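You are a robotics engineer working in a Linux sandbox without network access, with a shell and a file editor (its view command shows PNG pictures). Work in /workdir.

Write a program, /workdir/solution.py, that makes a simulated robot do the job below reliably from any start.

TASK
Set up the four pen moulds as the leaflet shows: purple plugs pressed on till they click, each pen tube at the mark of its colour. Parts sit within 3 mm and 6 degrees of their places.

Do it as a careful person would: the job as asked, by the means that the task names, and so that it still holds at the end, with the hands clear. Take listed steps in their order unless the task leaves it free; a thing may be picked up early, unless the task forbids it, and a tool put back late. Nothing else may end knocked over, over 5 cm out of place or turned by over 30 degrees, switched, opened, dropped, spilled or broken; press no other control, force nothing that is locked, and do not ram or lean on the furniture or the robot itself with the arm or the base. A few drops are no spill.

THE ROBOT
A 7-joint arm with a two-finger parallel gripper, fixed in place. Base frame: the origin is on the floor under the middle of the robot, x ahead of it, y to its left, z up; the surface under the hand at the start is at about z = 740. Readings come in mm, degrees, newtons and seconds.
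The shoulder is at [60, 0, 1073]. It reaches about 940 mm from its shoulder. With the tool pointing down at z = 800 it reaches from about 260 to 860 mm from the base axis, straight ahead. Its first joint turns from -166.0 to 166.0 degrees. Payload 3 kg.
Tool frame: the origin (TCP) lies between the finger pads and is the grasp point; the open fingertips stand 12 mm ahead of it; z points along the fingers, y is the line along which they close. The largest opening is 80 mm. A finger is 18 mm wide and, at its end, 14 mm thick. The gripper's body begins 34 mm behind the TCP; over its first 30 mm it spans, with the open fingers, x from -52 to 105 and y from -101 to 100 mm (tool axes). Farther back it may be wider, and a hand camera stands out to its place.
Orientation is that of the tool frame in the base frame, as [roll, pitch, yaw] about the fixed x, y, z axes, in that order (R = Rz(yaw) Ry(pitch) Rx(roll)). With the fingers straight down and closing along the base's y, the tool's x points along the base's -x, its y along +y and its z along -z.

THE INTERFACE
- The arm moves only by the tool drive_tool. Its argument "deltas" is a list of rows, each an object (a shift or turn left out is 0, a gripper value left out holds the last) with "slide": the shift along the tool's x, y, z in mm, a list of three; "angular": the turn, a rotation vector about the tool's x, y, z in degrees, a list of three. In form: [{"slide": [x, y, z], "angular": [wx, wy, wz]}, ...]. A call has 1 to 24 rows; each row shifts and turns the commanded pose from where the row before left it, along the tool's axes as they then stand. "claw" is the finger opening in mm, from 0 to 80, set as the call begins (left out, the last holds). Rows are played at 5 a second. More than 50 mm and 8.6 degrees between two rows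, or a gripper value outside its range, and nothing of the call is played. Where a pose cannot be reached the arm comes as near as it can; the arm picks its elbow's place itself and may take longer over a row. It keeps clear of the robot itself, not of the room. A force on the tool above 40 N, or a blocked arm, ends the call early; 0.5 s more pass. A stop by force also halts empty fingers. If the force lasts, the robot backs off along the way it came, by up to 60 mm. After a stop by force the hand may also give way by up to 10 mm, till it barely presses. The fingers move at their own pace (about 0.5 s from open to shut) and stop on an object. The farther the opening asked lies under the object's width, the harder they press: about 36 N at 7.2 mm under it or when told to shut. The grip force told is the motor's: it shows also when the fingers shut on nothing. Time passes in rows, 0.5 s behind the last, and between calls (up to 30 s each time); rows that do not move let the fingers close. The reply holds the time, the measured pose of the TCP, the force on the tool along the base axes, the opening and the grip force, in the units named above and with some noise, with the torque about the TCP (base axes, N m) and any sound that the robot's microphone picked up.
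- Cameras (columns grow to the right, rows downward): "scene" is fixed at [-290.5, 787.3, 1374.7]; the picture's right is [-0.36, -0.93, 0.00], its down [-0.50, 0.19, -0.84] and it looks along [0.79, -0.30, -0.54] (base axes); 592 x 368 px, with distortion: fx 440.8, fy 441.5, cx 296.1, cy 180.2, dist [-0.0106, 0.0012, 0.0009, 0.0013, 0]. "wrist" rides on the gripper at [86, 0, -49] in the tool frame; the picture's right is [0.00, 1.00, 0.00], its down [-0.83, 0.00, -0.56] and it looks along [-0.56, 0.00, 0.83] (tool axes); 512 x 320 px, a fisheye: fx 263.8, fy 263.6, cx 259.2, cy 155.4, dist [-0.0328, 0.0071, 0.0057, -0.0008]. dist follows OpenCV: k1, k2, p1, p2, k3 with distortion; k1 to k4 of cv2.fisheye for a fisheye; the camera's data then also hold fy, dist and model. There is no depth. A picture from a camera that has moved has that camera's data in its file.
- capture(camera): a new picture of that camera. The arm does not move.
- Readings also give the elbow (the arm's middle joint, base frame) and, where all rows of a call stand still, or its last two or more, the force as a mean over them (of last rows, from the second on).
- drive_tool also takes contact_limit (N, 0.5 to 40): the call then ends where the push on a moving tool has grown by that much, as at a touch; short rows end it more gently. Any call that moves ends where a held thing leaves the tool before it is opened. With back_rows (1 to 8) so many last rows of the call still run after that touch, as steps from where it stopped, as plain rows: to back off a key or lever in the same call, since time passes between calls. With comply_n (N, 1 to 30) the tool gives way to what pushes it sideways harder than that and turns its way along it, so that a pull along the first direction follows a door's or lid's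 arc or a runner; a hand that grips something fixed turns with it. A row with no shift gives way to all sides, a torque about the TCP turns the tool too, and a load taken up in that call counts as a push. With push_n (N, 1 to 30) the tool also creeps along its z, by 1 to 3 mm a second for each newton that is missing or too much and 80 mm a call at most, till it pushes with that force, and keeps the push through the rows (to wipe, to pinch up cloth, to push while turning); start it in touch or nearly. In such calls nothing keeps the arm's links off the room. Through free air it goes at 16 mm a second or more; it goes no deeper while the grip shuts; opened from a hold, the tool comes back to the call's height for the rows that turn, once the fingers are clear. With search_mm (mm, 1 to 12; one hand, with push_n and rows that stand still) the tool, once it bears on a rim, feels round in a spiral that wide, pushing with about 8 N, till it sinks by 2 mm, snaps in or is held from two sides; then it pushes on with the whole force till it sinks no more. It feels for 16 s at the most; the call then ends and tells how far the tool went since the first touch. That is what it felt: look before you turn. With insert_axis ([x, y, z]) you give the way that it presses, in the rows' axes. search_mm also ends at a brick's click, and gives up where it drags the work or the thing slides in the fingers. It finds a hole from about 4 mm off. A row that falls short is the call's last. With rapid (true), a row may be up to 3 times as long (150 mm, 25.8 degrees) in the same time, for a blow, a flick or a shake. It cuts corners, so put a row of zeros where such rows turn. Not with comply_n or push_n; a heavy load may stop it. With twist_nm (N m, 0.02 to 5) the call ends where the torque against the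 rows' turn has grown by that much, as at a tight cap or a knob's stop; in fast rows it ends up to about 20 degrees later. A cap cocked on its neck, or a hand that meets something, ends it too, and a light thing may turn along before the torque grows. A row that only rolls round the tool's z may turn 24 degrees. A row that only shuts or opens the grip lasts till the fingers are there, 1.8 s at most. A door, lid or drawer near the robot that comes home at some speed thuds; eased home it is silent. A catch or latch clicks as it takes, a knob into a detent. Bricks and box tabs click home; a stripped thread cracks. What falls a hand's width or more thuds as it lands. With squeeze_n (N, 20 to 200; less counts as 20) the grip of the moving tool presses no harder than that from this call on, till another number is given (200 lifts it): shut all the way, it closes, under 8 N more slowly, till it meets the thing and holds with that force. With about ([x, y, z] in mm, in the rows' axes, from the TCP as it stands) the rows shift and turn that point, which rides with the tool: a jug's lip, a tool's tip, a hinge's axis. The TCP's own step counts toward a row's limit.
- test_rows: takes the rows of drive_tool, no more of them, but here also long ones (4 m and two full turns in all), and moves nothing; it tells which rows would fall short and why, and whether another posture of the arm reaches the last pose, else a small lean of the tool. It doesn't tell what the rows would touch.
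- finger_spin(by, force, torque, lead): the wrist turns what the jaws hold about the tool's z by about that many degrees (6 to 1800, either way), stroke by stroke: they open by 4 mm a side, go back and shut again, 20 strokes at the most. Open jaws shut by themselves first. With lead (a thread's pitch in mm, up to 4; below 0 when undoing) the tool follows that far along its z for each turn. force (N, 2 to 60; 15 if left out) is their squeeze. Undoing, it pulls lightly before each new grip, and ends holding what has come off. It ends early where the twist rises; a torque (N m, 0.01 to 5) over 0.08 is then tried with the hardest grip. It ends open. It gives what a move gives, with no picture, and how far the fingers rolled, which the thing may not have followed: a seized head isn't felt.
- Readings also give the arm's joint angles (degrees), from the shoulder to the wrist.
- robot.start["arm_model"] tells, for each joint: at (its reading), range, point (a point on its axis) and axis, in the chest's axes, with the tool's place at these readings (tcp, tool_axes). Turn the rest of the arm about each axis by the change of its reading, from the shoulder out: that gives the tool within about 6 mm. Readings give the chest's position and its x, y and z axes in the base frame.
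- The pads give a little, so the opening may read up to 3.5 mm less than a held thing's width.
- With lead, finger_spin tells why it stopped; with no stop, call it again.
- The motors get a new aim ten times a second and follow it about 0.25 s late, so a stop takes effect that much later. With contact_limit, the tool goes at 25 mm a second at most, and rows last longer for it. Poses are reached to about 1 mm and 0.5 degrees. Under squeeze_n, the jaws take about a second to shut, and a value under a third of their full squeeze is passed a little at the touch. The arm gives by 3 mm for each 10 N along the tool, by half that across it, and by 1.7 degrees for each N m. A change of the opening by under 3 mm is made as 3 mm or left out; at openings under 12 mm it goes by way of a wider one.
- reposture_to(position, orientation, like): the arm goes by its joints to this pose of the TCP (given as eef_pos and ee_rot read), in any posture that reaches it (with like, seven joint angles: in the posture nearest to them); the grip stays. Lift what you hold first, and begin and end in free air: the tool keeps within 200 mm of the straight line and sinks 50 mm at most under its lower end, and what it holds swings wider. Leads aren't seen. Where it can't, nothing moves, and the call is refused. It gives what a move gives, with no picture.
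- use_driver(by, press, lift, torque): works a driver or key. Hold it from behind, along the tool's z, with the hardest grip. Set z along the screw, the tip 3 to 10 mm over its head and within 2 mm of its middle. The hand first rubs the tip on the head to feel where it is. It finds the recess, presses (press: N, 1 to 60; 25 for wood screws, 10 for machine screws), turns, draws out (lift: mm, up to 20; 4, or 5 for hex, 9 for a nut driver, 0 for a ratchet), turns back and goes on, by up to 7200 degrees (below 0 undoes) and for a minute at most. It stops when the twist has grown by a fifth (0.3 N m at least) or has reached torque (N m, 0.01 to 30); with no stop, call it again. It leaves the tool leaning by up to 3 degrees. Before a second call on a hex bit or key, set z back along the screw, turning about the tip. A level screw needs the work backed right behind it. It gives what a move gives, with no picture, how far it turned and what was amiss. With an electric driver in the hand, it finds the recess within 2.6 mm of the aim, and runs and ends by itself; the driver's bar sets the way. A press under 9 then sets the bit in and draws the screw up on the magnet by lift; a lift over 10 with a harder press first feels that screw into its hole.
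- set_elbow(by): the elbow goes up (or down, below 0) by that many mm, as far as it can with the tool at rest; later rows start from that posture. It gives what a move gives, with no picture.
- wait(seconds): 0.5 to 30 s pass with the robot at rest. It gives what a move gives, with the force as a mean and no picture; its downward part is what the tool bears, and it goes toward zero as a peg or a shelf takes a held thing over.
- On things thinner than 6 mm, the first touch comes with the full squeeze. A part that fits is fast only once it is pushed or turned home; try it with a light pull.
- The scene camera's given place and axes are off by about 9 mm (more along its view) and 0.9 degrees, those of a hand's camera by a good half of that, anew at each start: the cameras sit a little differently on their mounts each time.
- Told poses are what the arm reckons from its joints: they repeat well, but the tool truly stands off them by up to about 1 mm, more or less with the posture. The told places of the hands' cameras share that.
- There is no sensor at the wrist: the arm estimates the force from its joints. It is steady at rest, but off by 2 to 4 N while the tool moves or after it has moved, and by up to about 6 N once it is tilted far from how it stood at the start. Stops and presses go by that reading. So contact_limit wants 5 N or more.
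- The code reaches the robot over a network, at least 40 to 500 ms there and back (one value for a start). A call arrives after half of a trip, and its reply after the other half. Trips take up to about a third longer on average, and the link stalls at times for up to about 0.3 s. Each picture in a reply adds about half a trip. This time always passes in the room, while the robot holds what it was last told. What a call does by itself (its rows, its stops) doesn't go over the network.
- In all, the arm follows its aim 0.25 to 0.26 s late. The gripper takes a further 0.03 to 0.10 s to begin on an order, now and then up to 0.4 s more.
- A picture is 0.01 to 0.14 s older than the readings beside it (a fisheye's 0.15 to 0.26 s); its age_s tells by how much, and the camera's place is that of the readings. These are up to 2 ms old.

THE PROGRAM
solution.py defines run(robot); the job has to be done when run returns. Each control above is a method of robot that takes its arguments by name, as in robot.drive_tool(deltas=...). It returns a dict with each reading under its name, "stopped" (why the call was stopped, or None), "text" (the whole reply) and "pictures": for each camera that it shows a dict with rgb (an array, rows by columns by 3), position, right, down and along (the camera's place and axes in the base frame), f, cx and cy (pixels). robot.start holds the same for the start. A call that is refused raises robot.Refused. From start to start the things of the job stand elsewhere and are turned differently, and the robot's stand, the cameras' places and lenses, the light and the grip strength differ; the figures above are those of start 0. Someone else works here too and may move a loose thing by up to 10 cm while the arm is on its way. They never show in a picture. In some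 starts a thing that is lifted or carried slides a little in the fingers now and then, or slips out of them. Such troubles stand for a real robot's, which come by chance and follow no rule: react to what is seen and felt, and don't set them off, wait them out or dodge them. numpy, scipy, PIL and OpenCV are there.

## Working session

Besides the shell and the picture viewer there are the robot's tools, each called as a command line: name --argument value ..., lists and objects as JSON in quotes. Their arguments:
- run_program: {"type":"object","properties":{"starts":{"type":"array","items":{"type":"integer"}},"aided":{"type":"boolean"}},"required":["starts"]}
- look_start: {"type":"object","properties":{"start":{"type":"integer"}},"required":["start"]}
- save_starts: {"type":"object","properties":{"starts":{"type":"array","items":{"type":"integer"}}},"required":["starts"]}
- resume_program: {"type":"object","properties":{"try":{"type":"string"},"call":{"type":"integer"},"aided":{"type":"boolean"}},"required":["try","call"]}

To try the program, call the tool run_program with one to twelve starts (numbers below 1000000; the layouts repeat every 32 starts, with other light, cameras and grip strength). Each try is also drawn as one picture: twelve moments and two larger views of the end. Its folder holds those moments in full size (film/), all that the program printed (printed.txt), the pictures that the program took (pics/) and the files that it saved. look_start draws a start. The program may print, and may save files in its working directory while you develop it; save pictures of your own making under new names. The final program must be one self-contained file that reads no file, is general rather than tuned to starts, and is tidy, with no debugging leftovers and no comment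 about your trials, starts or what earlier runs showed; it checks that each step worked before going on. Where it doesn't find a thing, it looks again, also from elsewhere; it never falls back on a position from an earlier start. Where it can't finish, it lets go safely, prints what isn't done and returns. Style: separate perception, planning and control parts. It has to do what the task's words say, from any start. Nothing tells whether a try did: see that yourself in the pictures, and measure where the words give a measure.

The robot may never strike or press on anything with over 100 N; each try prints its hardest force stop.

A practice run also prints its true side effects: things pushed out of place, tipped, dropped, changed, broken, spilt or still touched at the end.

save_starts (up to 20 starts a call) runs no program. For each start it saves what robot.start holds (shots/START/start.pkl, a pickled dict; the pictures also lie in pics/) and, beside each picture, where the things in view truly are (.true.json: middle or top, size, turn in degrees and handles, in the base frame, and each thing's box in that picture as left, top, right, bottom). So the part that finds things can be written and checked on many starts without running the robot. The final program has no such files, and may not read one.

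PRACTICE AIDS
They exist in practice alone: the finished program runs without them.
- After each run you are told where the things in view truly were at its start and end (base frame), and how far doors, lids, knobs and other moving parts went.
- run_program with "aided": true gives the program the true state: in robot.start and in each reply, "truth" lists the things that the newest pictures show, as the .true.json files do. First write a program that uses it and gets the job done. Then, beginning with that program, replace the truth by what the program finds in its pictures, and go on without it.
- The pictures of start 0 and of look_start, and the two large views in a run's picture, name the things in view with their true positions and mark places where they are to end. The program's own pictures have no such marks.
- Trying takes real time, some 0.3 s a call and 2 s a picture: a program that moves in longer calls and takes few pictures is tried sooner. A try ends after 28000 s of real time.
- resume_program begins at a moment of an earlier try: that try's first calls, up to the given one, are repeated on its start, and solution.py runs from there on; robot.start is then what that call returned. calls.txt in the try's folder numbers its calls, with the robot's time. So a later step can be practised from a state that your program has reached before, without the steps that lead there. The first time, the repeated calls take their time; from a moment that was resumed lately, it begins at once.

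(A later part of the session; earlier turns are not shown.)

```bash
cd /workdir && cat src/d2_ground.py
```

```text
# ======================================================================================================
# Perception: the board and the base
# ======================================================================================================

def ramp(x, start, end):
    return np.clip((x - start) / (end - start), 0, 1).astype(np.float32)


class Grid:
    """A level raster in the axes of `frame`; rows run along its x, columns along its y."""

    def __init__(self, frame, low, high, cell):
        self.frame, self.low, self.cell = frame, np.array(low, float), cell
        self.xy = np.dstack(np.meshgrid(*(np.arange(a, b, cell) for a, b in zip(low, high)), indexing="ij"))
        self.shape = self.xy.shape[:2]

    def points(self, z=0.0):
        return self.frame.to_world(np.dstack([self.xy, np.full(self.shape, z)]))

    def index(self, points):
        cells = np.rint((self.frame.to_local(points)[..., :2] - self.low) / self.cell).astype(int)
        return cells[..., 0].clip(0, self.shape[0] - 1), cells[..., 1].clip(0, self.shape[1] - 1)

    def gather(self, views, image_of, z=0.0):
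        """What the pictures show at height z, near views counting most, and how well each cell is seen."""
        points, total, weight = self.points(z), 0.0, 0.0
        for view in views:
            pixels, image = view.project(points), np.atleast_3d(image_of(view))
            share = (view.sample(view.clear, pixels) * view.trust(points))[..., None]
            total, weight = total + share * np.atleast_3d(view.sample(image, pixels)), weight + share
        return (total / (weight + 0.02)).astype(np.float32), weight[..., 0].astype(np.float32)


def paints(view):
    """How much each pixel has the colour of a mark or tube (one layer a colour) and of a plug."""
    if "paints" not in view.cache:
        red, blue = view.chroma()
        view.cache["paints"] = np.dstack([
            ramp(red, 0.45, 0.8) * ramp(red + 0.8 * blue, 0.2, 0.5),
            ramp(blue, -0.55, -0.85) * ramp(red + 0.5 * blue, 0.2, 0.0) * ramp(red, -0.15, 0.0),
            ramp(red, -0.25, -0.5) * ramp(blue, 0.0, -0.2),
            ramp(blue - red, 0.45, 0.75) * ramp(red, 0.0, -0.15) * ramp(blue, 0.1, 0.3),
            ramp(red, 0.03, 0.11) * ramp(blue, 0.12, 0.25)])
    return view.cache["paints"]


def find_board(views, height):
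    """The dark work board's rough pose: the best place for a dark, cool rectangle on the table."""
    def darkness(view):
        value = np.log((view.rgb[..., 0] + 6) / (view.rgb[..., 2] + 6)) + 0.5 * np.log(view.rgb.mean(2) + 6)
        return np.clip(2 * (np.percentile(value[view.clear > 0], 60) - value), -0.5, 1).astype(np.float32)

    def box(image, margin):
        size = tuple(int(2 * (half + margin) / grid.cell) | 1 for half in BOARD_HALF[::-1])
        return cv2.boxFilter(image, -1, size, normalize=False, borderType=cv2.BORDER_CONSTANT)

    grid = Grid(Pose(height * UP, np.eye(3)), (-1200, -1200), (1201, 1201), 6.0)
    dark, seen = grid.gather(views, darkness)
    seen = (seen > 0.05).astype(np.float32)
    x, y = grid.xy[..., 0], grid.xy[..., 1]
    best = (-np.inf, None)
    for heading in np.arange(-90, 90, 1.5):
        spin = cv2.getRotationMatrix2D(((grid.shape[0] - 1) / 2,) * 2, -heading, 1)
        value, count = (cv2.warpAffine(image, spin, grid.shape) for image in (dark[..., 0] * seen, seen))
        inner, area = box(value, 0), box(count, 0)
        score = inner / (area + 100) - (box(value, 50) - inner) / (box(count, 50) - area + 100)
        score *= np.minimum(area * grid.cell ** 2 / (2.8 * BOARD_HALF.prod()), 1)
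        score[(x < 300) | (x > 950) | (np.abs(y) > 500)] = -np.inf
        cell = np.unravel_index(score.argmax(), score.shape)
        if score[cell] > best[0]:
            best = (score[cell], Pose(height * UP, turn(heading * UP)).nudged(np.r_[grid.xy[cell], np.zeros(4)]))
    return best[1]


def fit_board(board, views, sigmas=(8, 8, 2, 0, 0, 1.5), reaches=(14, 10, 6, 3, 2, 2)):
    points, tangents = rectangle_edges((0, 0), BOARD_HALF - 0.4, (12, 40), 0.9)
    outward = unit(points * (1 - tangents) * (1, 1, 0))

    def contour(x, view, full):
        side_shows = ((board.to_local(view.camera.p) - points) * outward).sum(1) > 0
        edge = board.nudged(x).to_world(points - np.outer(side_shows, UP) * BOARD_HEIGHT)
        return edge, tangents @ board.R.T, np.linalg.norm(edge - view.camera.p, axis=1) < 420

    fit = fit_edges(contour, views, sigmas, reaches, contrast=0.1)
    return board.nudged(fit.x), fit


def find_base(board, views):
    """The base's rough pose from the row of its four marks, or None."""
    grid = Grid(board, *WORK_AREA, 4.0)
    marks = cv2.blur(grid.gather(views, lambda view: paints(view)[..., :4], BASE_HEIGHT)[0], (5, 5))
    best = (0.12, None)
    for heading in np.arange(0, 360, 3.0):
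        R = turn(heading * UP)
        shifts = np.c_[STATION_X, np.full(4, MARK_Y)] @ R[:2, :2].T / grid.cell
        found = np.array([cv2.warpAffine(marks[..., k], np.array([[1, 0, -dy], [0, 1, -dx]]), grid.shape[::-1])
                          for k, (dx, dy) in enumerate(shifts)])
        score = (np.sort(found, 0)[:3] + 0.01).prod(0) ** (1 / 3)
        cell = np.unravel_index(score.argmax(), score.shape)
        if score[cell] > best[0]:
            best = (score[cell], board @ Pose(np.r_[grid.xy[cell], BASE_HEIGHT], R))
    return best[1]


def calibrate(base, views):
    """Correct the hand camera's mount and colour cast on the base's marks. Gives the base's pose and fit."""
    calibration, marks = views[0].calibration, np.c_[STATION_X, np.full(4, MARK_Y), np.zeros(4)]
    sightings = []
    for view, k in itertools.product(views, range(4)):
        where = base.to_world(marks[k])
        _, _, stats, middles = cv2.connectedComponentsWithStats((paints(view)[..., k] > 0.4).astype(np.uint8))
        scale = view.scale_at(where)
        off = np.linalg.norm(middles - view.project(where), axis=1) / scale
        off[np.abs(np.log(stats[:, 4] / (3.2 * MARK_HALF.prod() * scale ** 2))) > 0.8] = np.inf
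        if off.min() < 30:
            sightings.append((view, marks[k], middles[off.argmin()]))

    def misses(x):
        pose = base.nudged(x[:6])
        return np.concatenate([x / (10, 10, 2, 2, 2, 4, 6, 6, 8, 1, 1, 1)] + [
            view.project(pose.to_world(mark), view.told.nudged(calibration.mount + x[6:])) - pixel
            for view, mark, pixel in sightings])

    x = optimize.least_squares(misses, np.zeros(12), loss="soft_l1").x
    calibration.mount += x[6:]
    base, fit = fit_base(base.nudged(x[:6]), views, calibrate=True)
    calibration.mount += fit.x[6:]
    for view in views:
        view.recalibrate()
    calibration.white = white_of(base, views)
    return base, fit


def white_of(base, views):
    """The colour cast of the pictures, read from the base's white top."""
    points = base.to_world([(x, 32, 0) for x in range(-115, 116, 10)])
    colours = np.vstack([view.sample(view.rgb, view.project(points))[view.sees(points)] for view in views])
    colours = colours[colours.max(1) < 245]
    return np.median(colours / colours.mean(1, keepdims=True), 0) if len(colours) else np.ones(3)
```

```bash
cd /workdir && cat src/d3_parts.py
```

```text
# ======================================================================================================
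# Perception: the loose parts
# ======================================================================================================

@dataclass(eq=False)
class Part:
    kind: str
    pose: Pose
    colour: int = None      # a tube's colour, as the number of its station
    station: int = None     # where on the base it stands, once it does
    score: float = 0.0
    moves: int = 0          # how often it has been set down again

    @property
    def shape(self):
        return SHAPES[self.kind]

    @property
    def tilt(self):
        return angle_between(self.pose.axis, UP)

    @property
    def layer(self):
        return self.colour if self.kind == "tube" else LAYER[self.kind]

    def __str__(self):
        return f"{COLOURS[self.colour]} tube" if self.kind == "tube" else self.kind


LEAST_SCORE = 0.3
LAYER = {"plug": 4, "stopper": 5, "sleeve": 6}
RESTING_TILTS = {"plug": (0, 120), "tube": (0, 90), "stopper": (0, 91, 180), "sleeve": (0, 90)}
LEANING_TILTS = {"plug": (22, 33, 95), "tube": (75,), "stopper": (60, 120), "sleeve": (79,)}


class Scene:
    """The board with its low wooden fixtures, the base, and the parts."""

    def __init__(self, board, base, views):
        self.board, self.base, self.parts = board, base, []
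        self.grid = Grid(board, -BOARD_HALF, BOARD_HALF + 1, 2.0)

        def wood(view):
            red, blue = view.chroma()
            plain = 1 - ramp(paints(view).max(2), 0.05, 0.3)
            return np.dstack([ramp(red - blue, 0.15, 0.3) * plain, plain])

        low, high = (self.grid.gather(views, wood, z)[0] for z in (2, FIXTURE_HEIGHT - 3))
        wooden = np.minimum(low[..., 0] / (low[..., 1] + 0.1), high[..., 0] / (high[..., 1] + 0.1)) > 0.5
        wooden = ndimage.binary_fill_holes(np.pad(wooden[3:-3, 3:-3], 3))
        self.blocks = ndimage.binary_opening(wooden, np.ones((12, 12)))
        self.fixtures = ndimage.binary_dilation(wooden)
        self.room = Grid(board, (-460, -800), (520, 800), 5.0)
        self.clutter = np.full(self.room.shape, -100.0)

    def map_clutter(self, views):
        """How deep each cell of the room lies in what stands behind the board, or too far past its ends."""
        def tone(view):
            red, blue = view.chroma()
            return blue - red

        x, y = self.room.xy[..., 0], self.room.xy[..., 1]
        beyond = np.maximum(np.abs(x) - BOARD_HALF[0], np.abs(y) - BOARD_HALF[1])
        bare_tone = np.median(self.room.gather(views, tone, -BOARD_HEIGHT)[0][(beyond > 20) & (beyond < 60)])

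        def bare(view):
            own = view.covered_by(view.rays(), self.base, np.r_[-BASE_HALF - 5, -BASE_HEIGHT], np.r_[BASE_HALF + 5, 9])
            for part in self.parts:
                own |= silhouette(view, part, 5)
            return (own | (np.abs(cv2.blur(tone(view), (5, 5)) - bare_tone) < 0.16)).astype(np.float32)

        share, seen = self.room.gather(views, bare, -BOARD_HEIGHT)
        foreign = ((seen < 0.03) | (share[..., 0] * (seen + 0.02) < 0.25 * seen)) & (x > BOARD_HALF[0] + 40)
        foreign = ndimage.binary_opening(np.pad(foreign, 9, "edge"), np.ones((9, 9)))[9:-9, 9:-9]
        foreign = np.maximum.accumulate(foreign, axis=0) | (np.abs(y) > BOARD_HALF[1] + ELBOW_ROOM)
        self.clutter = self.room.cell * (ndimage.distance_transform_edt(foreign)
                                         - ndimage.distance_transform_edt(~foreign))

    @property
    def table(self):
        return self.board.p[2] - BOARD_HEIGHT

    def ground(self, points):
        """The height of what a part could rest on, under each point."""
        on_board = (np.abs(self.board.to_local(points)[..., :2]) < BOARD_HALF).all(-1)
        height = self.table + on_board * (BOARD_HEIGHT + FIXTURE_HEIGHT * self.blocks[self.grid.index(points)])
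        top = self.base.p[2] - (points - self.base.p)[..., :2] @ self.base.axis[:2] / self.base.axis[2]
        local = self.base.to_local(np.concatenate([points[..., :2], top[..., None]], -1))
        return np.where((np.abs(local[..., :2]) < BASE_HALF).all(-1), top, height)

    def settled(self, shape, middles, R):
        """The middles, moved up or down till the lowest spot of parts with the axes R is on the ground."""
        feelers = shape.feelers @ R.T
        lowest = feelers[feelers[:, 2] < feelers[:, 2].min() + 1.5]
        spot = np.r_[lowest[:, :2].mean(0), lowest[:, 2].min()]
        return middles + (self.ground(middles + spot) - middles[..., 2] - spot[2])[..., None] * UP

    def over_step(self, shape, middles, R, slack=0.0):
        """How far parts, shrunk by `slack`, clear ground that is higher than their lowest spot."""
        points = middles[..., None, :] + (shape.feelers - slack * unit(shape.feelers)) @ R.T
        ground = self.ground(points)
        raised = ground > points[..., 2].min(-1, keepdims=True) + 4
        return np.where(raised, points[..., 2] - ground, np.inf).min(-1)

    def pin(self, station):
        """The foot of a station's pin, with the base's axes."""
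        return self.base.nudged(np.array([STATION_X[station], PIN_Y, 0, 0, 0, 0]))

    def seat(self, kind, station):
        """Where a part belongs at a station."""
        return self.pin(station).shifted((SEAT[kind] + SHAPES[kind].half) * self.base.axis)

    def move_base(self, base):
        for part in self.parts:
            if part.station is not None:
                part.pose = base @ self.base.inverse() @ part.pose
        self.base = base

    def loose(self):
        return [part for part in self.parts if part.station is None]

    def stack(self, station):
        return {part.kind: part for part in self.parts if part.station == station}

    def evidence(self, view):
        """Per pixel and layer, how much it looks like that sort of part, and whether that can be told."""
        if "evidence" not in view.cache:
            view.cache["evidence"] = self._evidence(view)
        return view.cache["evidence"]

    def _evidence(self, view):
        rays, eye = view.rays(), view.camera.p

        def hit(z):
            return eye + rays * ((self.board.p[2] + z - eye[2]) / np.minimum(rays[..., 2], -0.05))[..., None]

        marks = view.covered_by(rays, self.base, (-BASE_HALF[0], MARK_Y - MARK_HALF[1] - 2, -1),
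                                (BASE_HALF[0], MARK_Y + MARK_HALF[1] + 2, 1))
        free = (view.clear > 0) & (paints(view).max(2) < 0.3)
        free &= ~view.covered_by(rays, self.base, np.r_[-BASE_HALF - 2, -BASE_HEIGHT], np.r_[BASE_HALF + 2, 1])
        for z in (0, FIXTURE_HEIGHT / 2, FIXTURE_HEIGHT):
            free &= ~self.fixtures[self.grid.index(hit(z))]
        on_board = view.covered_by(rays, self.board, np.r_[-BOARD_HALF, -BOARD_HEIGHT], np.r_[BOARD_HALF, 0])
        spot = self.board.to_local(hit(-BOARD_HEIGHT))[..., :2]
        red, blue = view.chroma()
        light = np.log(view.rgb.mean(2) + 4)
        pale = free & ~on_board & (blue - red > -0.25) & (light > np.median(light[free]) + 0.15)
        patches, count = ndimage.label(ndimage.binary_opening(pale, iterations=2))
        footprint = ((hit(0) - eye) ** 2).sum(2) / view.focal.prod()
        clutter = (np.r_[0, ndimage.sum(footprint, patches, np.arange(count) + 1)] > 7000)[patches]
        on_table = ~on_board & (spot > WORK_AREA[0]).all(2) & (spot < WORK_AREA[1]).all(2)
        clutter = ndimage.binary_dilation(clutter, iterations=4)
        on_table &= ~clutter
        on_board, on_table = (ndimage.binary_erosion(mask & free, iterations=2) for mask in (on_board, on_table))

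        zoom = np.clip(280 / (eye[2] - self.table), 1, 2.2)
        lighter = light - ground_value(light, on_board, 0.08, zoom)
        greyer = ramp(blue - red - ground_value(blue - red, on_table, 0.06, zoom), 0.12, 0.3)
        paler = light - ground_value(light, on_table & (greyer < 0.1), 0.15, zoom)
        neutral = ramp(np.abs(blue - red), 0.3, 0.18)
        white = np.where(on_board, ramp(lighter, 0.55, 0.9) * neutral, on_table * greyer * ramp(paler, 0.15, 0.4))
        near = int(16 * view.focal[0] / (eye[2] - self.table + 60)) | 1
        by_white = cv2.dilate(cv2.blur(white, (3, 3)), cv2.getStructuringElement(cv2.MORPH_ELLIPSE, (near, near)))
        stopper = np.maximum(white, 0.8 * by_white * np.where(on_board, ramp(lighter, 0.25, 0.6), on_table * greyer))
        sleeve = np.where(on_board, ramp(lighter, 0.04, 0.28) * ramp(lighter, 1.2, 0.8) * neutral,
                          on_table * greyer * ramp(paler, 0.6, 0.3))
        known = np.dstack([view.clear * ~marks] * 4 + [view.clear] + [on_board | on_table | clutter] * 2)
        known = known.astype(np.float32)
        return np.dstack([paints(view), stopper, sleeve]).astype(np.float32) * known, known


def ground_value(value, mask, tolerance, zoom):
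    """The slowly changing value of the ground inside `mask`, unmoved by things that rise above it."""
    weight = mask.astype(np.float32)
    for sigma in (12, 7, 5, 5):
        total, share = (cv2.GaussianBlur(cv2.resize(image.astype(np.float32), None, fx=0.25, fy=0.25,
                                                    interpolation=cv2.INTER_AREA), (0, 0), sigma * zoom)
                        for image in (weight * value, weight))
        ground = cv2.resize(total / (share + 1e-6), value.shape[::-1])
        rise = (value - ground) / tolerance
        weight = mask / (1 + np.where(rise > 0, rise, rise / 3) ** 2) ** 2
    return ground


def ridges(view, height):
    """How much each pixel lies on a thin bright line, such as a clear sleeve's rim at that height."""
    if "ridges" not in view.cache:
        width = int(np.clip(5.5 * view.focal[0] / max(view.camera.p[2] - height, 1) + 1, 5, 15)) | 1
        lines = cv2.morphologyEx(np.log(view.rgb[..., 2] + 4), cv2.MORPH_TOPHAT,
                                 cv2.getStructuringElement(cv2.MORPH_ELLIPSE, (width, width)))
        view.cache["ridges"] = ramp(lines, 0.03, 0.18)
    return view.cache["ridges"]


def silhouette(view, part, grow=1.5):
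    """The pixels that a part covers."""
    mask = np.zeros(view.clear.shape, np.uint8)
    if view.camera.to_local(part.pose.p)[2] > 0:
        points = part.shape.surface(8.0)
        hull = cv2.convexHull(view.project(part.pose.to_world(points + grow * unit(points))).astype(np.int32))
        cv2.fillConvexPoly(mask, hull, 1)
    return mask > 0


class Finder:
    """Searches a set of pictures for one sort of part; what other parts cover is left out."""

    def __init__(self, scene, views, kind, layer, others):
        self.scene, self.views, self.shape, self.kind = scene, views, SHAPES[kind], kind
        self.images = {view: np.dstack([image[..., layer] for image in scene.evidence(view)]) for view in views}
        for part in others:
            self.leave_out(part)

    def leave_out(self, part):
        for view, image in self.images.items():
            if not part.shape.clear or self.kind == "sleeve":
                image[silhouette(view, part)] = 0

    def scores(self, middles, axes):
        """For many poses, how well the evidence fills the outline and ends there: 1 is perfect."""
        shape = self.shape
        heights = np.linspace(-0.8, 0.8, 4) * shape.half
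        widths = np.array([shape.radius_at(np.linspace(z - 3, z + 3, 5)).max() + 3.5 for z in heights])
        total, weight = np.zeros(len(middles)), np.zeros(len(middles))
        for view, image in self.images.items():
            trust = view.trust(middles)
            use = np.flatnonzero((trust > 0.15) & view.sees(middles))
            if not len(use):
                continue
            middle, axis = middles[use, None], axes[use, None]
            sight = unit(middle - view.camera.p)
            across = unit(np.cross(axis, sight) + 1e-6)
            third = np.cross(across, axis)
            inside = middle + shape.probes[:, :1] * across + shape.probes[:, 1:2] * third + shape.probes[:, 2:] * axis
            beside = [middle + heights[:, None] * axis + side * widths[:, None] * across for side in (-1, 1)]
            ends = [middle + side * (shape.half * axis + (3.5 + radius * np.abs((axis * sight).sum(2, keepdims=True)))
                                     * np.cross(sight, across))
                    for side, radius in ((-1, shape.radii[0]), (1, shape.radii[-1]))]
            values = view.sample(image, view.project(np.concatenate([inside, *beside, *ends, *ends], 1)))
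            fill, rim = values[:, :len(shape.probes)].mean(1), values[:, len(shape.probes):].mean(1)
            total[use] += trust[use] * (fill[:, 0] - fill[:, 1] * 0.8 * rim[:, 0] / (rim[:, 1] + 0.1))
            weight[use] += trust[use] * fill[:, 1]
        return total / (weight + 0.25 * min(len(self.views) / 4, 1))

    def score(self, pose):
        return float(self.scores(pose.p[None], pose.axis[None])[0])

    def guesses(self, area, count):
        """The likeliest resting poses in an area of the board's frame, apart from each other."""
        scene, shape = self.scene, self.shape
        grid = Grid(scene.board, *area, 3.0)
        levels = np.linspace(-8, 0.8 * shape.length, 7)
        seen = np.array([grid.gather(self.views, self.images.get, z)[0] for z in levels])
        seen = seen[..., 0] / (seen[..., 1] + 0.15)
        found = []
        for tilt in RESTING_TILTS[self.kind] + LEANING_TILTS[self.kind]:
            rise = abs(np.cos(np.radians(tilt))) * shape.length + np.sin(np.radians(tilt)) * 1.6 * shape.radius
            likely = ndimage.gaussian_filter(seen[levels < max(rise - 6, 3)].mean(0), 0.45 * shape.radius / grid.cell)
            peaks = ndimage.maximum_filter(likely, int(shape.length / grid.cell))
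            rank = np.where((likely > 0.1) & (likely > 0.6 * peaks), likely / (peaks + 0.3), 0).ravel()
            headings = np.arange(0, 180 if tilt == 90 else 360, 15.0) if 0 < tilt < 180 else [0]
            cells = np.argsort(-rank)[:min(np.count_nonzero(rank), 2400 * count // len(headings))]
            spots = grid.points().reshape(-1, 3)[cells]
            for heading in headings:
                R = turn(heading * UP) @ turn([0, tilt, 0])
                middles = scene.settled(shape, spots, R)
                middles = middles[scene.over_step(shape, middles, R, 2.5) > -3]
                if tilt in LEANING_TILTS[self.kind]:
                    middles = middles[scene.over_step(shape, middles, R) < 4]
                axes = np.tile(R[:, 2], (len(middles), 1))
                found.append((self.scores(middles, axes) * (1 if tilt in RESTING_TILTS[self.kind] else 0.9), middles, axes))
        scores, middles, axes = (np.concatenate(column) for column in zip(*found))
        best, crowd = [], np.zeros(len(scores))
        while len(best) < 3 * count and len(scores) and scores.max() > 0.12:
            top = scores.argmax()
            best.append(Pose(middles[top], frame_along(axes[top])))
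            apart, alike = np.linalg.norm(middles - middles[top], axis=1), axes @ axes[top]
            crowd += apart < 0.6 * shape.length
            same = (apart < 1.2 * shape.radius) & ((np.abs(alike) if shape.bore else alike) > 0.9)
            scores[same | (crowd >= 3)] = 0
        return best

    def refine(self, pose, slack=3.0):
        """Fit a pose on the edges, and lay it flat or upright where it nearly is. Gives it with its score."""
        shape = self.shape
        views = [view for view in self.views if view.trust(pose.p) > 0.3 and view.sees(pose.p)]
        views = sorted(views, key=lambda view: -view.trust(pose.p))[:7]
        if not views:
            return pose, 0.0
        reaches = tuple(r * max(views[0].scale_at(pose.p), 1) ** 0.7 for r in (slack + 1, 3, 2, 1.5))
        pose, fit = fit_part(shape, pose, views, (slack,) * 3 + (2 * slack,) * 2, reaches)
        tilt, belief = angle_between(pose.axis, UP), 0.6
        if abs(self.scene.over_step(shape, pose.p, pose.R)) < 4:
            belief = 0.85
        for resting in RESTING_TILTS[self.kind]:
            if abs(tilt - resting) < 130 / shape.length + 1.5:
                R = turn(np.degrees(np.arctan2(pose.axis[1], pose.axis[0])) * UP) @ turn([0, resting, 0])
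                middle = self.scene.settled(shape, pose.p, R)
                if abs(middle[2] - pose.p[2]) < 3.5:
                    sigmas = (0.3, 2, 2, 3, 0) if 0 < resting < 180 else (2, 2, 0.3, 0, 0)
                    pose, fit = fit_part(shape, Pose(middle, R), views, sigmas, reaches[-2:])
                    belief = 0.9 if resting == 180 else 1.0
        return pose, self.score(pose) * (0.4 + fit.support) * belief


class SleeveFinder(Finder):
    """A standing clear sleeve may show nothing but its upper rim, a thin bright ring."""

    def _ridges(self, view):
        return ridges(view, self.scene.board.p[2] + self.shape.length)

    def score(self, pose):
        shape, total, weight = self.shape, 0.0, 0.3
        if abs(pose.axis[2]) > 0.95:
            top = pose.p + np.sign(pose.axis[2]) * shape.half * pose.axis
            angles = np.linspace(0, 2 * np.pi, 32, endpoint=False)
            ring = np.outer(np.cos(angles), pose.R[:, 0]) + np.outer(np.sin(angles), pose.R[:, 1])
            rings = top + ((shape.radius + shape.bore) / 2 + np.array([0, -3.5, 3.5]))[:, None, None] * ring
            for view in self.views:
                share = view.trust(top) * view.sees(rings).all(0)
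                on, within, around = view.sample(self._ridges(view), view.project(rings))
                total, weight = total + (share * (on - (within + around) / 2)).mean(), weight + share.mean()
        return super().score(pose) + total / weight

    def guesses(self, area, count):
        shape, grid = self.shape, Grid(self.scene.board, *area, 1.25)
        off = np.hypot(*np.mgrid[-16:17, -16:17]) * grid.cell - (shape.radius + shape.bore) / 2
        on, beside = np.exp(-(off / 1.2) ** 2), np.exp(-((np.abs(off) - 3.5) / 1.2) ** 2)
        lines = grid.gather(self.views, self._ridges, shape.length)[0][..., 0]
        rings = cv2.filter2D(lines, -1, (on / on.sum() - beside / beside.sum()).astype(np.float32))
        peaks = (rings == ndimage.maximum_filter(rings, 21)) & (rings > 0.08)
        middles = grid.points(shape.half)[peaks][np.argsort(-rings[peaks])[:count + 2]]
        return [Pose(p, np.eye(3)) for p in middles] + super().guesses(area, count)


def finder_for(scene, views, part, others):
    return (SleeveFinder if part.shape.clear else Finder)(scene, views, part.kind, part.layer, others)


def overlap(a, b):
    return b.shape.holds(b.pose.to_local(a.pose.to_world(a.shape.probes * (0.7, 0.7, 1))), -0.5).any()


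def find_loose(scene, views, kind, colour, count, others, area=WORK_AREA):
    """Up to `count` loose parts of one sort, the surest first, that do not overlap `others`."""
    finder = finder_for(scene, views, Part(kind, None, colour), others)
    candidates = [Part(kind, pose, colour, None, score)
                  for pose, score in map(finder.refine, finder.guesses(area, count + 1))]
    found = []
    for part in sorted(candidates, key=lambda part: -part.score):
        if len(found) < count and part.score > LEAST_SCORE and not any(overlap(part, b) for b in others + found):
            found.append(part)
    return found


def find_again(scene, views, part, reach=45.0):
    """A loose part's pose and score in new pictures, searched for around its last known place."""
    others = [other for other in scene.parts if other is not part]
    finder, middle = finder_for(scene, views, part, others), scene.board.to_local(part.pose.p)[:2]
    found = [finder.refine(pose) for pose in [part.pose] + finder.guesses((middle - reach, middle + reach), 2)]
    found = [(pose, score) for pose, score in found if not any(overlap(Part(part.kind, pose), b) for b in others)]
    return max(found, key=lambda item: item[1], default=(part.pose, 0.0))
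```

```bash
cd /workdir && cat src/e_kin.py src/f_room.py src/h_arm.py
```

```text
# ======================================================================================================
# Planning: the arm's kinematics
# ======================================================================================================

class Kinematics:
    """Forward and inverse kinematics for many poses at once, from the robot's own arm model."""

    ELBOW_STRAIGHT = 30.0

    def __init__(self, start):
        model = start["arm_model"]
        chest = Pose(np.array(start["chest position"], float), np.array(start["chest axes"], float).T)
        self.at = np.array(model["at"], float)
        self.points = chest.to_world(model["point"])
        self.axes = unit(np.array(model["axis"]) @ chest.R.T)
        self.tool = Pose(chest.to_world(model["tcp"]),
                         Rotation.from_euler("xyz", start["ee_rot"], degrees=True).as_matrix())
        self.low, self.high = (np.array(model["range"], float) + (5, -5)).T
        self.low[3] = max(self.low[3], self.ELBOW_STRAIGHT)

    def forward(self, q):
        """TCP positions and axes, and each joint's point and axis, for rows of joint angles."""
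        q = np.atleast_2d(q)
        R, t = np.tile(np.eye(3), (len(q), 1, 1)), np.zeros((len(q), 3))
        points, axes = [], []
        for i in range(7):
            points.append(R @ self.points[i] + t)
            axes.append(R @ self.axes[i])
            R = R @ turn((q[:, i] - self.at[i])[:, None] * self.axes[i])
            t = points[-1] - R @ self.points[i]
        return R @ self.tool.p + t, R @ self.tool.R, np.stack(points, 1), np.stack(axes, 1)

    def solve(self, poses, seed=None):
        """Joint angles for each pose, with the elbow kept up, and whether they reach it."""
        p, R = np.array([pose.p for pose in poses]), np.array([pose.R for pose in poses])
        q = self._seed(p, R) if seed is None else np.array(np.broadcast_to(seed, (len(p), 7)))
        for step in range(40):
            tcp, axes, pivots, spins = self.forward(q)
            error = np.hstack([(p - tcp) / 300, np.radians(rotvec_of(R @ axes.transpose(0, 2, 1)))])
            J = np.concatenate([np.cross(spins, tcp[:, None] - pivots) / 300, spins], 2).transpose(0, 2, 1)
            room = np.minimum(q - self.low, self.high - q)
            ease = np.clip(room / 15, 0.05, 1)
            inverse = ease[:, :, None] * J.transpose(0, 2, 1) @ np.linalg.inv(
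                (J * ease[:, None]) @ J.transpose(0, 2, 1) + 2e-3 * np.eye(6))
            wish = np.radians(np.clip(1 - room / 25, 0, 1) * np.sign((self.low + self.high) / 2 - q) * 4)
            wish[:, 2] -= 0.15 * np.radians(q[:, 2])
            wish *= step < 28
            move = np.degrees(wish + (inverse @ (error - (J @ wish[..., None])[..., 0])[..., None])[..., 0])
            q = np.clip(q + move / np.maximum(np.abs(move).max(1, keepdims=True) / 20, 1), self.low, self.high)
        return q, np.linalg.norm(error, axis=1) < 0.004

    def strain(self, q):
        """A cost for joints that are near the ends of their ranges."""
        return 0.5 * (np.clip(1 - np.minimum(q - self.low, self.high - q) / 20, 0, 1) ** 2).sum(1)

    def _seed(self, p, R):
        bearing = np.degrees(np.arctan2(p[:, 1], p[:, 0]))
        upright = np.array([frame_along(-r[:, 2]).T @ r[:, 0] for r in R])
        heading = np.degrees(np.arctan2(-upright[:, 1], -upright[:, 0]))
        centre = (self.low[6] + self.high[6]) / 2
        q = np.tile([0.0, 25, 0, 110, 0, 45, 0], (len(p), 1))
        q[:, 0] = bearing
        q[:, 6] = np.clip((bearing - heading - centre + 180) % 360 - 180 + centre, self.low[6], self.high[6])
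        return q


# ======================================================================================================
# Planning: room for the hand
# ======================================================================================================

def box_surface(low, high, spacing):
    sides = [np.linspace(a, b, int((b - a) / spacing) + 2) for a, b in zip(low, high)]
    points = np.array(list(itertools.product(*sides)))
    return points[(np.isclose(points, low) | np.isclose(points, high)).any(1)]


FINGERTIP, FINGER_HALF, PAD_BACK = 12.0, 9.0, -5.0
HAND_BOXES = [((-23, -105, -62), (23, 105, -32)), ((-30, -105, -107), (30, 105, -62)),      # the body
              ((-55, -47, -86), (-27, 47, -43)),                                            # the box on its back
              ((73, -17, -79), (113, 17, -39)), ((28, -16, -97), (76, 16, -62)),            # the camera
              ((-47, -47, -260), (47, 47, -107)), ((-30, -98, -165), (30, -47, -110))]      # the last link
HAND_BODY = np.vstack([box_surface(low, high, 9.0 if high[2] > -100 else 16.0) for low, high in HAND_BOXES])
BALL = unit(box_surface((-1, -1, -1), (1, 1, 0.2), 0.6))


@functools.lru_cache(None)
def hand_points(width, opening):
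    """Points on the hand, with the room that its fingers sweep between two gaps."""
    fingers = []
    for z in np.r_[np.arange(-32, 0, 4.0), np.arange(0, FINGERTIP + 1, 2.0)]:
        thick, half = np.interp(z, (-27, -10), (26, 14)), np.interp(z, (-27, -10), (11, FINGER_HALF))
        layer = box_surface((-half, width / 2, -1), (half, opening / 2 + thick, 1), 3.5 if z > -1 else 5.0)
        fingers.append(layer[layer[:, 2] == (1 if z == FINGERTIP else 0) if z > -1 else layer[:, 2] == 1])
        fingers[-1][:, 2] = z
    fingers = np.vstack(fingers)
    return np.vstack([fingers, fingers * (1, -1, 1), HAND_BODY])


class Obstacles:
    """Height maps of the scene, grown by several margins. A tighter fit costs more."""

    MARGINS = ((1.2, 1.5), (3.5, 0.5), (6.0, 0.15), (12.0, 0.0))

    def __init__(self, scene, around=None, skip=()):
        self.scene = scene
        if around is None:
            self.grid = scene.room
        else:
            middle = np.round(scene.board.to_local(around)[:2] / 1.25) * 1.25 + 0.625
            self.grid = Grid(scene.board, middle - 350, middle + 350, 1.25)
        cells = self.grid.points()
        ground = scene.ground(cells).astype(np.float32)
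        things = np.where(scene.fixtures[scene.grid.index(cells)] & (ground < scene.board.p[2] + 1),
                          scene.board.p[2] + FIXTURE_HEIGHT, 0).astype(np.float32)
        solids = [(part.shape, part.pose) for part in scene.parts if part not in skip]
        for shape, pose in solids + [(PIN, scene.pin(k).shifted(PIN.half * UP)) for k in range(4)
                                     if not any(part.station == k for part in scene.parts)]:
            points = pose.to_world(shape.surface(1.2))
            np.maximum.at(things, self.grid.index(points), points[:, 2])
        self.maps, grown = [], 0
        for margin, _ in self.MARGINS:
            cells = max(int(np.ceil(margin / self.grid.cell)) - grown, 0)
            disc = cv2.getStructuringElement(cv2.MORPH_ELLIPSE, (2 * cells + 1,) * 2) if cells > 1 else np.ones((3, 3))
            if cells:
                ground, things, grown = cv2.dilate(ground, disc), cv2.dilate(things, disc), grown + cells
            self.maps.append(np.maximum(ground + 0.5, things + 0.7 * margin))

    def cost(self, points):
        """For each row of points, the cost of its tightest fit; infinite where it collides."""
        height, cells = points[..., 2], self.grid.index(points)
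        cost = np.full(len(points), np.inf)
        for heights, (_, price) in zip(self.maps, self.MARGINS):
            cost[(height >= heights[cells]).all(1)] = price
        scene = self.scene
        cells = scene.room.index(points)
        depth, place = scene.clutter[cells] + 10, scene.room.xy[cells]
        behind = (place[..., 0] > BOARD_HALF[0]) & (np.abs(place[..., 1]) < BOARD_HALF[1] + 100)
        leans_back = behind & (height > scene.table + 15 + 3 * depth)
        return cost + np.where(((depth > 0) & ~leans_back).any(1), np.inf, 0.6 * (depth > 0).any(1))

    def hand_cost(self, poses, points):
        return np.concatenate([self.cost(np.array([pose.to_world(points) for pose in poses[i:i + 200]]))
                               for i in range(0, len(poses), 200)])

    def arm_cost(self, kinematics, joints):
        pivots = kinematics.forward(joints)[2]
        wrist, toward_elbow = pivots[:, 5], unit(pivots[:, 3] - pivots[:, 5])
        return self.cost(np.hstack([(wrist + along * toward_elbow)[:, None] + radius * BALL
                                    for along, radius in ((0, 80), (80, 85), (170, 75))]))


# ======================================================================================================
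# Control: the arm
# ======================================================================================================

class Trouble(Exception):
    """A step did not work; the job looks again and decides what to do."""


class Arm:
    """Moves the tool to poses in the base frame and keeps the latest readings."""

    def __init__(self, robot):
        self.robot = robot
        self.kinematics = Kinematics(robot.start)
        self.mount = np.zeros(6)
        self._read(robot.start)
        self.aim = self.pose

    def _read(self, reply):
        self.pose = Pose(np.array(reply["eef_pos"], float),
                         Rotation.from_euler("xyz", reply["ee_rot"], degrees=True).as_matrix())
        self.force = np.array(reply["wrist_force"], float)
        self.gap = float(reply["finger_gap"])
        self.joints = np.array(reply["joint angles"], float)
        self.stopped = reply.get("stopped")
        self.text = reply.get("text", "")

    def _rows(self, poses, pace=45.0, spin=8.0):
        rows, last = [], self.aim
        for pose in poses:
            count = int(max(np.linalg.norm(pose.p - last.p) / pace,
                            np.linalg.norm(rotvec_of(last.R.T @ pose.R)) / spin)) + 1
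            stops = [last.toward(pose, i / count) for i in range(count + 1)]
            rows += [({"slide": a.to_local(b.p).tolist(), "angular": rotvec_of(a.R.T @ b.R).tolist()}, b)
                     for a, b in zip(stops, stops[1:])]
            last = pose
        return rows

    def move(self, *poses, pace=45.0, still=0, **options):
        """Drive through the poses, `pace` mm a row at most. False if the robot stopped early."""
        poses = poses or (self.aim,)
        rows = self._rows(poses, pace) + [({"slide": [0, 0, 0]}, poses[-1])] * still
        for i in range(0, len(rows), 24):
            chunk = rows[i:i + 24]
            self._read(self.robot.drive_tool(deltas=[row for row, _ in chunk], **options))
            self.aim = chunk[-1][1]
            if self.stopped:
                self.aim = self.pose
                return False
        return True

    def rest(self, seconds=0.5):
        self._read(self.robot.wait(seconds=seconds))

    def look(self):
        """A picture from the hand's camera, with the arm at rest."""
        self.rest()
        return View(self.robot.capture(camera="wrist")["pictures"]["wrist"], self.mount, self.pose, self.gap)

    def route(self, goal, joints):
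        """Waypoints on the straight line to `goal` that turn the tool the way its joints allow."""
        count = int(np.abs(joints - self.joints)[4:].max() / 30) + 1
        shares = np.arange(1, count) / count
        axes = self.kinematics.forward(self.joints + np.outer(np.r_[shares, 1], joints - self.joints))[1]
        return [Pose(self.aim.p + s * (goal.p - self.aim.p), R) for s, R in zip(shares, axes)] + [goal]
```

```bash
cd /workdir && cat src/g_plan.py
```

```text
# ======================================================================================================
# Planning: grips, places and routes
# ======================================================================================================

TRAVEL_HEIGHT = 148.0       # of the hand's lowest point over the table: above a finished mould
GRIP_WIDTH = {"plug": 34.0, "tube": 15.0, "stopper": 15.0, "sleeve": 29.6}
GRIP_STRETCH = {"plug": (22.5, 34.0), "tube": (0, 60.0), "stopper": (0, 13.2), "sleeve": (0, 80.0)}
GRIP_DEPTHS = {"plug": (28.2,), "tube": (5, 12, 20, 29), "stopper": (-1, 5, 8, 11), "sleeve": (4, 11, 22, 36)}


@dataclass(eq=False)
class Grip:
    """How a part sits between the fingers: `held` is its pose in the tool's frame."""
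    kind: str
    held: Pose
    width: float
    cost: float = 0.0
    can_mount: bool = True

    @property
    def slant(self):
        """The angle from the fingers to the part's foot, about the line along which they close."""
        return float(np.degrees(np.arctan2(self.held.axis[0], -self.held.axis[2])))

    @property
    def points(self):
        return self.held.to_world(SHAPES[self.kind].surface(8.0))

    @property
    def stops_short(self):
        """How far above its seat a stopper is let go, so that the fingers stay above the tube."""
        if self.kind != "stopper":
            return 0.0
        tips = self.held.to_local([(x, 0, FINGERTIP) for x in (-FINGER_HALF, FINGER_HALF)])[:, 2]
        return max(SHAPES["stopper"].half - STOPPER_HEAD.length + 1.5 - tips.min(), 0.0)


def held_pose(shape, slant, below_top, ahead):
    """A part whose axis crosses the tool's z `ahead` of the TCP, `below_top` under the part's top."""
    R = turn([0, 180 - slant, 0])
    return Pose(ahead * UP - (shape.half - below_top) * R[:, 2], R)


@functools.lru_cache(None)
def make_grip(kind, slant, below_top, ahead):
    """The grip with its cost, or None where the pads hold too little or the part meets the hand."""
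    shape = SHAPES[kind]
    grip = Grip(kind, held_pose(shape, slant, below_top, ahead), GRIP_WIDTH[kind], can_mount=kind != "plug")
    line = grip.held.to_world(np.outer(shape.half - np.arange(*GRIP_STRETCH[kind], 0.5), UP))
    touch = 0.5 * np.count_nonzero((np.abs(line[:, 0]) < FINGER_HALF) & (line[:, 2] > PAD_BACK) & (line[:, 2] < FINGERTIP))
    points = grip.points
    if touch < 5.5 or any(((points > np.array(low) - 2) & (points < np.array(high) + 2)).all(1).any()
                          for low, high in HAND_BOXES):
        return None
    grip.cost = 0.03 * max(13 - touch, 0) + 0.1 * max(9 - touch, 0) + 0.05 * grip.stops_short + 0.002 * abs(below_top - 14)
    grip.can_mount &= grip.stops_short < 6.5
    return grip


# A plug is pressed on through the fingertips, which stand on its flange and hold its step.
PRESSING_GRIP = Grip("plug", held_pose(SHAPES["plug"], 0, 10.2, 0), 24.0)


@dataclass
class Reach:
    """A pose of the tool with the pose above it from which it is reached, and the joints up there."""
    pose: Pose
    above: Pose
    joints: np.ndarray
    opening: float
    cost: float


@dataclass
class Task:
    """Take `part` and mount it at `station`; with no station, set it down where it is handier."""
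    part: Part
    grip: Grip
    pick: Reach
    station: int
    place: Reach

    @property
    def cost(self):
        return self.grip.cost + self.pick.cost + self.place.cost


class Planner:
    def __init__(self, scene, kinematics):
        self.scene, self.kinematics = scene, kinematics

    def raised(self, pose, points):
        """The pose, lifted if need be till all the points are at travelling height."""
        return pose.shifted(max(self.scene.table + TRAVEL_HEIGHT - pose.to_world(points)[:, 2].min(), 0) * UP)

    def reaches(self, poses, grips, obstacles, extra=0.0, most=120):
        """For each pose of the tool and its grip a Reach, or None where the arm or the room forbid it."""
        leans = np.array([angle_between(pose.axis, -UP) for pose in poses])
        costs, openings = np.full(len(poses), np.inf), np.zeros(len(poses))
        widths = np.array([grip.width for grip in grips])
        for width, (spare, price) in itertools.product(np.unique(widths), ((10, 0.0), (6, 0.35))):
            rows = np.flatnonzero((widths == width) & (costs > price))
            if len(rows):
                opening = width + (min(spare, 8) if width == PRESSING_GRIP.width else spare)
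                cost = price + obstacles.hand_cost([poses[i] for i in rows], hand_points(width, opening))
                better = cost < costs[rows]
                costs[rows[better]], openings[rows[better]] = cost[better], opening
        costs += extra + 0.5 * (leans / 55) ** 2 + 0.002 * leans
        result, order = [None] * len(poses), np.argsort(costs)[:np.isfinite(costs).sum()]
        for first in range(0, len(order), most):
            rows = order[first:first + most]
            low, low_ok = self.kinematics.solve([poses[i] for i in rows])
            above = [self.raised(poses[i].shifted(45 * UP), np.vstack([HAND_BODY, grips[i].points, FINGERTIP * UP]))
                     for i in rows]
            high, high_ok = self.kinematics.solve(above, low)
            total = costs[rows] + self.kinematics.strain(low) + obstacles.arm_cost(self.kinematics, low)
            for n in np.flatnonzero(low_ok & high_ok & np.isfinite(total)):
                result[rows[n]] = Reach(poses[rows[n]], above[n], high[n], openings[rows[n]], total[n])
            if sum(reach is not None for reach in result) > most / 2:
                break
        return result

    # ---- taking a part -------------------------------------------------------------------------------

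    def grips(self, part):
        """Poses of the tool, with their grips, from which the fingers could close on a part."""
        shape, upright = part.shape, abs(part.pose.axis[2]) > 0.97
        spins = np.arange(0, 360, 15.0) if upright else np.add.outer((0, 180), (0, -12, 12, -24, 24)).ravel()
        slants = (0, -15, 15, -30, 30, -45, 45) if upright else np.arange(-135, 136, 7.5)
        if upright and part.pose.axis[2] < 0 and not shape.bore:
            slants = (180, -165, 165, -150, 150, -135, 135)
        for axis, spin in itertools.product([part.pose.axis, -part.pose.axis][:1 + bool(shape.bore)], spins):
            bearing = np.degrees(np.arctan2(axis[1], axis[0])) if not upright else self.scene.board.heading
            level = frame_along(axis) @ turn((bearing + spin) * UP)
            frame = Pose(part.pose.p, level)
            if part.kind == "plug" and part.tilt < 50:
                yield frame @ PRESSING_GRIP.held.inverse(), PRESSING_GRIP
            for slant in slants:
                R = level @ turn([0, slant - 180, 0])
                if R[2, 2] > -0.45:
                    continue
                for below_top in GRIP_DEPTHS[part.kind]:
                    spot = part.pose.p + (shape.half - below_top) * axis
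                    floor = (shape.feelers @ part.pose.R.T)[:, 2].min() + part.pose.p[2]
                    corner = FINGER_HALF * abs(R[2, 0]) + (GRIP_WIDTH[part.kind] / 2 + 19) * abs(R[2, 1])
                    least = FINGERTIP + (spot[2] - floor - 1.3 - corner) / R[2, 2]
                    ahead = max(np.ceil(2 * least) / 2, 0.0 if slant == 0 else 3.0)
                    grip = make_grip(part.kind, slant, below_top, ahead) if ahead < 16 else None
                    if grip:
                        yield frame @ grip.held.inverse(), grip

    def picks(self, part, skip=(), near=None, mounting=False):
        """The best way to reach the part with each grip, the cheapest first."""
        options = [(pose, grip) for pose, grip in self.grips(part) if grip.can_mount or not mounting]
        if not options:
            return []
        poses, grips = zip(*options)
        extra = np.array([0.3 * abs(pose.R[2, 1]) * (grip is not PRESSING_GRIP) for pose, grip in options])
        if near is not None:
            extra += [0.3 * min(np.linalg.norm(rotvec_of(near.R.T @ pose.R)) / 40, 1.5) for pose in poses]
        prior = np.array([grip.cost + mounting * 0.5 * (grip.slant / 55) ** 2 for grip in grips])
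        best = {}
        for grip, reach in zip(grips, self.reaches(poses, grips, Obstacles(self.scene, part.pose.p, [part, *skip]),
                                                   extra + prior)):
            if reach and (grip not in best or reach.cost < best[grip].cost):
                best[grip] = reach
        ranked = sorted(best.items(), key=lambda item: item[1].cost)
        for grip, reach in ranked:
            reach.cost -= prior[grips.index(grip)]
        return ranked

    # ---- putting it somewhere ------------------------------------------------------------------------

    def mounting(self, grip, station, obstacles):
        """The best way to hold a gripped part at its seat, or None."""
        seat = self.scene.seat(grip.kind, station).shifted(grip.stops_short * self.scene.base.axis)
        poses = [seat.nudged(np.r_[np.zeros(5), spin]) @ grip.held.inverse() for spin in np.arange(0, 360, 15.0)]
        radial = unit(seat.p * (1, 1, 0))
        extra = np.array([0.03 * (1 - abs(pose.R[:, 1] @ self.scene.base.R[:, 1])) + 0.03 * (pose.R[:, 0] @ radial)
                          for pose in poses])
        return min(filter(None, self.reaches(poses, [grip] * len(poses), obstacles, extra)),
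                   key=lambda reach: reach.cost, default=None)

    def around_station(self, station, skip):
        return Obstacles(self.scene, self.scene.pin(station).p, [*skip, *self.scene.stack(station).values()])

    def free_spots(self, part, away_from=None):
        """Places on and just before the board with room around them, the handiest first."""
        scene = self.scene
        spots = scene.board.to_world([(x, y, 0) for x in (-155, -45, 0, 45) for y in range(-360, 361, 40)])
        spots[:, 2] = scene.ground(spots)
        disc = np.array([(r * np.cos(a), r * np.sin(a), 0) for r in (15, 30, 44) for a in np.arange(0, 6.28, 0.3)])
        level = (scene.ground(spots[:, None] + disc) == spots[:, 2:]).all(1) & (spots[:, 2] < scene.board.p[2] + 1)
        pegs = scene.fixtures[scene.grid.index(spots[:, None] + disc)].any(1)
        others = np.array([other.pose.p for other in scene.parts if other is not part] + [scene.base.p])
        room = np.linalg.norm((spots[:, None] - others)[..., :2], axis=2).min(1)
        costs = np.abs(np.linalg.norm(spots[:, :2], axis=1) - 560) / 250 + np.maximum(150 - room, 0) / 60
        costs += 0.5 * (part.shape.clear and part.tilt > 45) * (spots[:, 2] > scene.table + 1)
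        if away_from is not None:
            costs += np.maximum(260 - np.linalg.norm((spots - away_from)[:, :2], axis=1), 0) / 40
        return [spots[i] for i in np.argsort(costs) if level[i] and not pegs[i] and room[i] > 60]

    def setting_down(self, part, grip, spot, obstacles):
        """The best way to leave a gripped part at a spot: a plug as upright as can be, else top to the robot."""
        if part.kind == "plug":
            tilts = {tilt: (tilt / 40) ** 2 for tilt in range(-48, 49, 8)}
        elif part.tilt < 20 or part.shape.bore and part.tilt > 160:
            tilts = {0: 0.0}
        else:
            tilts = {sign * tilt: abs(tilt - 90) / 20 for sign in (-1, 1) for tilt in (70, 90, 110)}
        poses, extra = [], []
        for tilt, heading in itertools.product(tilts, np.arange(0, 360, 30.0)):
            R = hand_axes(heading, tilt - grip.slant)
            if abs(tilt - grip.slant) > 70:
                continue
            points = part.shape.feelers @ (R @ grip.held.R).T
            pose = Pose(spot + (0.3 - points[:, 2].min()) * UP - R @ grip.held.p, R)
            tips = pose.to_world([(x, 0, FINGERTIP) for x in (-FINGER_HALF, FINGER_HALF)])[:, 2].min()
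            poses.append(pose.shifted(max(spot[2] + 1.3 - tips, 0) * UP))
            outward = (R @ grip.held.axis) @ unit(spot * (1, 1, 0))
            extra.append(tilts[tilt] + 0.8 * (part.kind != "plug" and abs(tilt) > 45) * (1 + outward))
        reaches = self.reaches(poses, [grip] * len(poses), obstacles, np.array(extra)) if poses else []
        return min(filter(None, reaches), key=lambda reach: reach.cost, default=None)

    # ---- whole tasks ---------------------------------------------------------------------------------

    def stations_for(self, part):
        scene = self.scene
        ready = [k for k in range(4) if len(scene.stack(k)) == ORDER.index(part.kind)]
        return [k for k in ready if part.kind != "tube" or k == part.colour]

    def mount_task(self, part, skip=(), near=None, stations=None):
        """The best way to take a part straight to its seat, or None."""
        picks = self.picks(part, skip, near, mounting=True)
        for station in (stations or self.stations_for(part)) if picks else ():
            obstacles, tasks = self.around_station(station, [part, *skip]), []
            for grip, pick in picks[:25]:
                place = self.mounting(grip, station, obstacles)
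                if place:
                    tasks.append(Task(part, grip, pick, station, place))
                if len(tasks) == 4 or tasks and tasks[0].cost < 0.3:
                    break
            if tasks:
                return min(tasks, key=lambda task: task.cost)
        return None

    def move_task(self, part, near=None, away_from=None, skip=()):
        """The best way to take a part and set it down again where it is easier to take or out of the way."""
        picks = self.picks(part, skip, near)
        if part.kind == "plug" and part.tilt > 50:
            picks = sorted(picks, key=lambda item: item[1].cost + abs(item[0].slant) / 20)
        for spot in self.free_spots(part, away_from)[:4] if picks else ():
            obstacles = Obstacles(self.scene, spot, [part])
            tasks = [Task(part, grip, pick, None, self.setting_down(part, grip, spot, obstacles))
                     for grip, pick in picks[:7]]
            tasks = [task for task in tasks if task.place]
            if tasks:
                return min(tasks, key=lambda task: task.cost)
        return None

    def unblocking_task(self, part):
        """Set aside a loose part that stands in the way of this one."""
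        others = [other for other in self.scene.loose() if other is not part]
        wanted = self.mount_task(part, others) or self.move_task(part, skip=others)
        if wanted is None:
            return None
        for reach in (wanted.pick, wanted.place):
            hand = reach.pose.to_world(np.vstack([hand_points(wanted.grip.width, reach.opening), wanted.grip.points]))
            gaps = [np.linalg.norm(hand[:, None] - other.pose.to_world(other.shape.probes), axis=2).min()
                    for other in others]
            for gap, other in sorted(zip(gaps, others), key=lambda item: item[0]):
                task = self.move_task(other, away_from=reach.pose.p) if gap < 14 else None
                if task:
                    return task
        return None

    def next_task(self, parts):
        """The easiest of the parts to mount; failing that, a move that makes one of them easier."""
        best = None
        for part in sorted(parts, key=lambda part: (part.score < 0.5, 20 < part.tilt < 160, -part.pose.p[2] // 6,
                                                    np.linalg.norm(part.pose.p[:2]))):
            task = self.mount_task(part)
            if task and (best is None or task.cost < best.cost):
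                best = task
            if best and best.cost < (0.4 if best.part.tilt < 20 else 1.3):
                break
        if best and best.cost < 3.0:
            return best
        for plan, part in itertools.product((self.move_task, self.unblocking_task), parts):
            task = plan(part) if part.moves < 2 or plan == self.unblocking_task else None
            if task and (best is None or task.pick.cost < 1.5):
                return task
        return best

    # ---- looking and travelling ----------------------------------------------------------------------

    def viewpoints(self, poses, points):
        """For each wished pose the nearest one, toward the robot, that is high enough and can be reached."""
        obstacles, result = Obstacles(self.scene), []
        for pose in poses:
            pose = self.raised(pose, points)
            tries = [pose.shifted(-pull * unit(pose.p * (1, 1, 0))) for pull in range(0, 301, 25)]
            joints, ok = self.kinematics.solve(tries)
            ok &= self.kinematics.strain(joints) < 0.35
            ok &= obstacles.hand_cost(tries, points) + obstacles.arm_cost(self.kinematics, joints) < 0.7
            if ok.any():
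                result.append((tries[ok.argmax()], joints[ok.argmax()]))
        return result

    def route(self, start, goal, points):
        """Poses at travelling height from one set of joint angles to another, clear of the room's things."""
        obstacles, best = Obstacles(self.scene), None
        middle = (start + goal) / 2
        drawn_in = [np.r_[middle[0], middle[1] - pull, middle[2], min(middle[3] + pull, 150), middle[4:]]
                    for pull in (15, 30, 45)]
        for via in [middle] + drawn_in:
            count = int(np.abs(np.array([via - start, goal - via])).max() / 8) + 1
            joints = np.vstack([np.linspace(start, via, count + 1)[1:], np.linspace(via, goal, count + 1)[1:-1]])
            poses = [self.raised(Pose(p, R), points) for p, R in zip(*self.kinematics.forward(joints)[:2])]
            costs = obstacles.hand_cost(poses, points) + obstacles.arm_cost(self.kinematics, joints)
            cost = np.minimum(costs, 10).mean()
            if best is None or cost < best[0] - 0.1:
                best = (cost, poses)
            if cost < 0.35:
                break
        return best[1]
```

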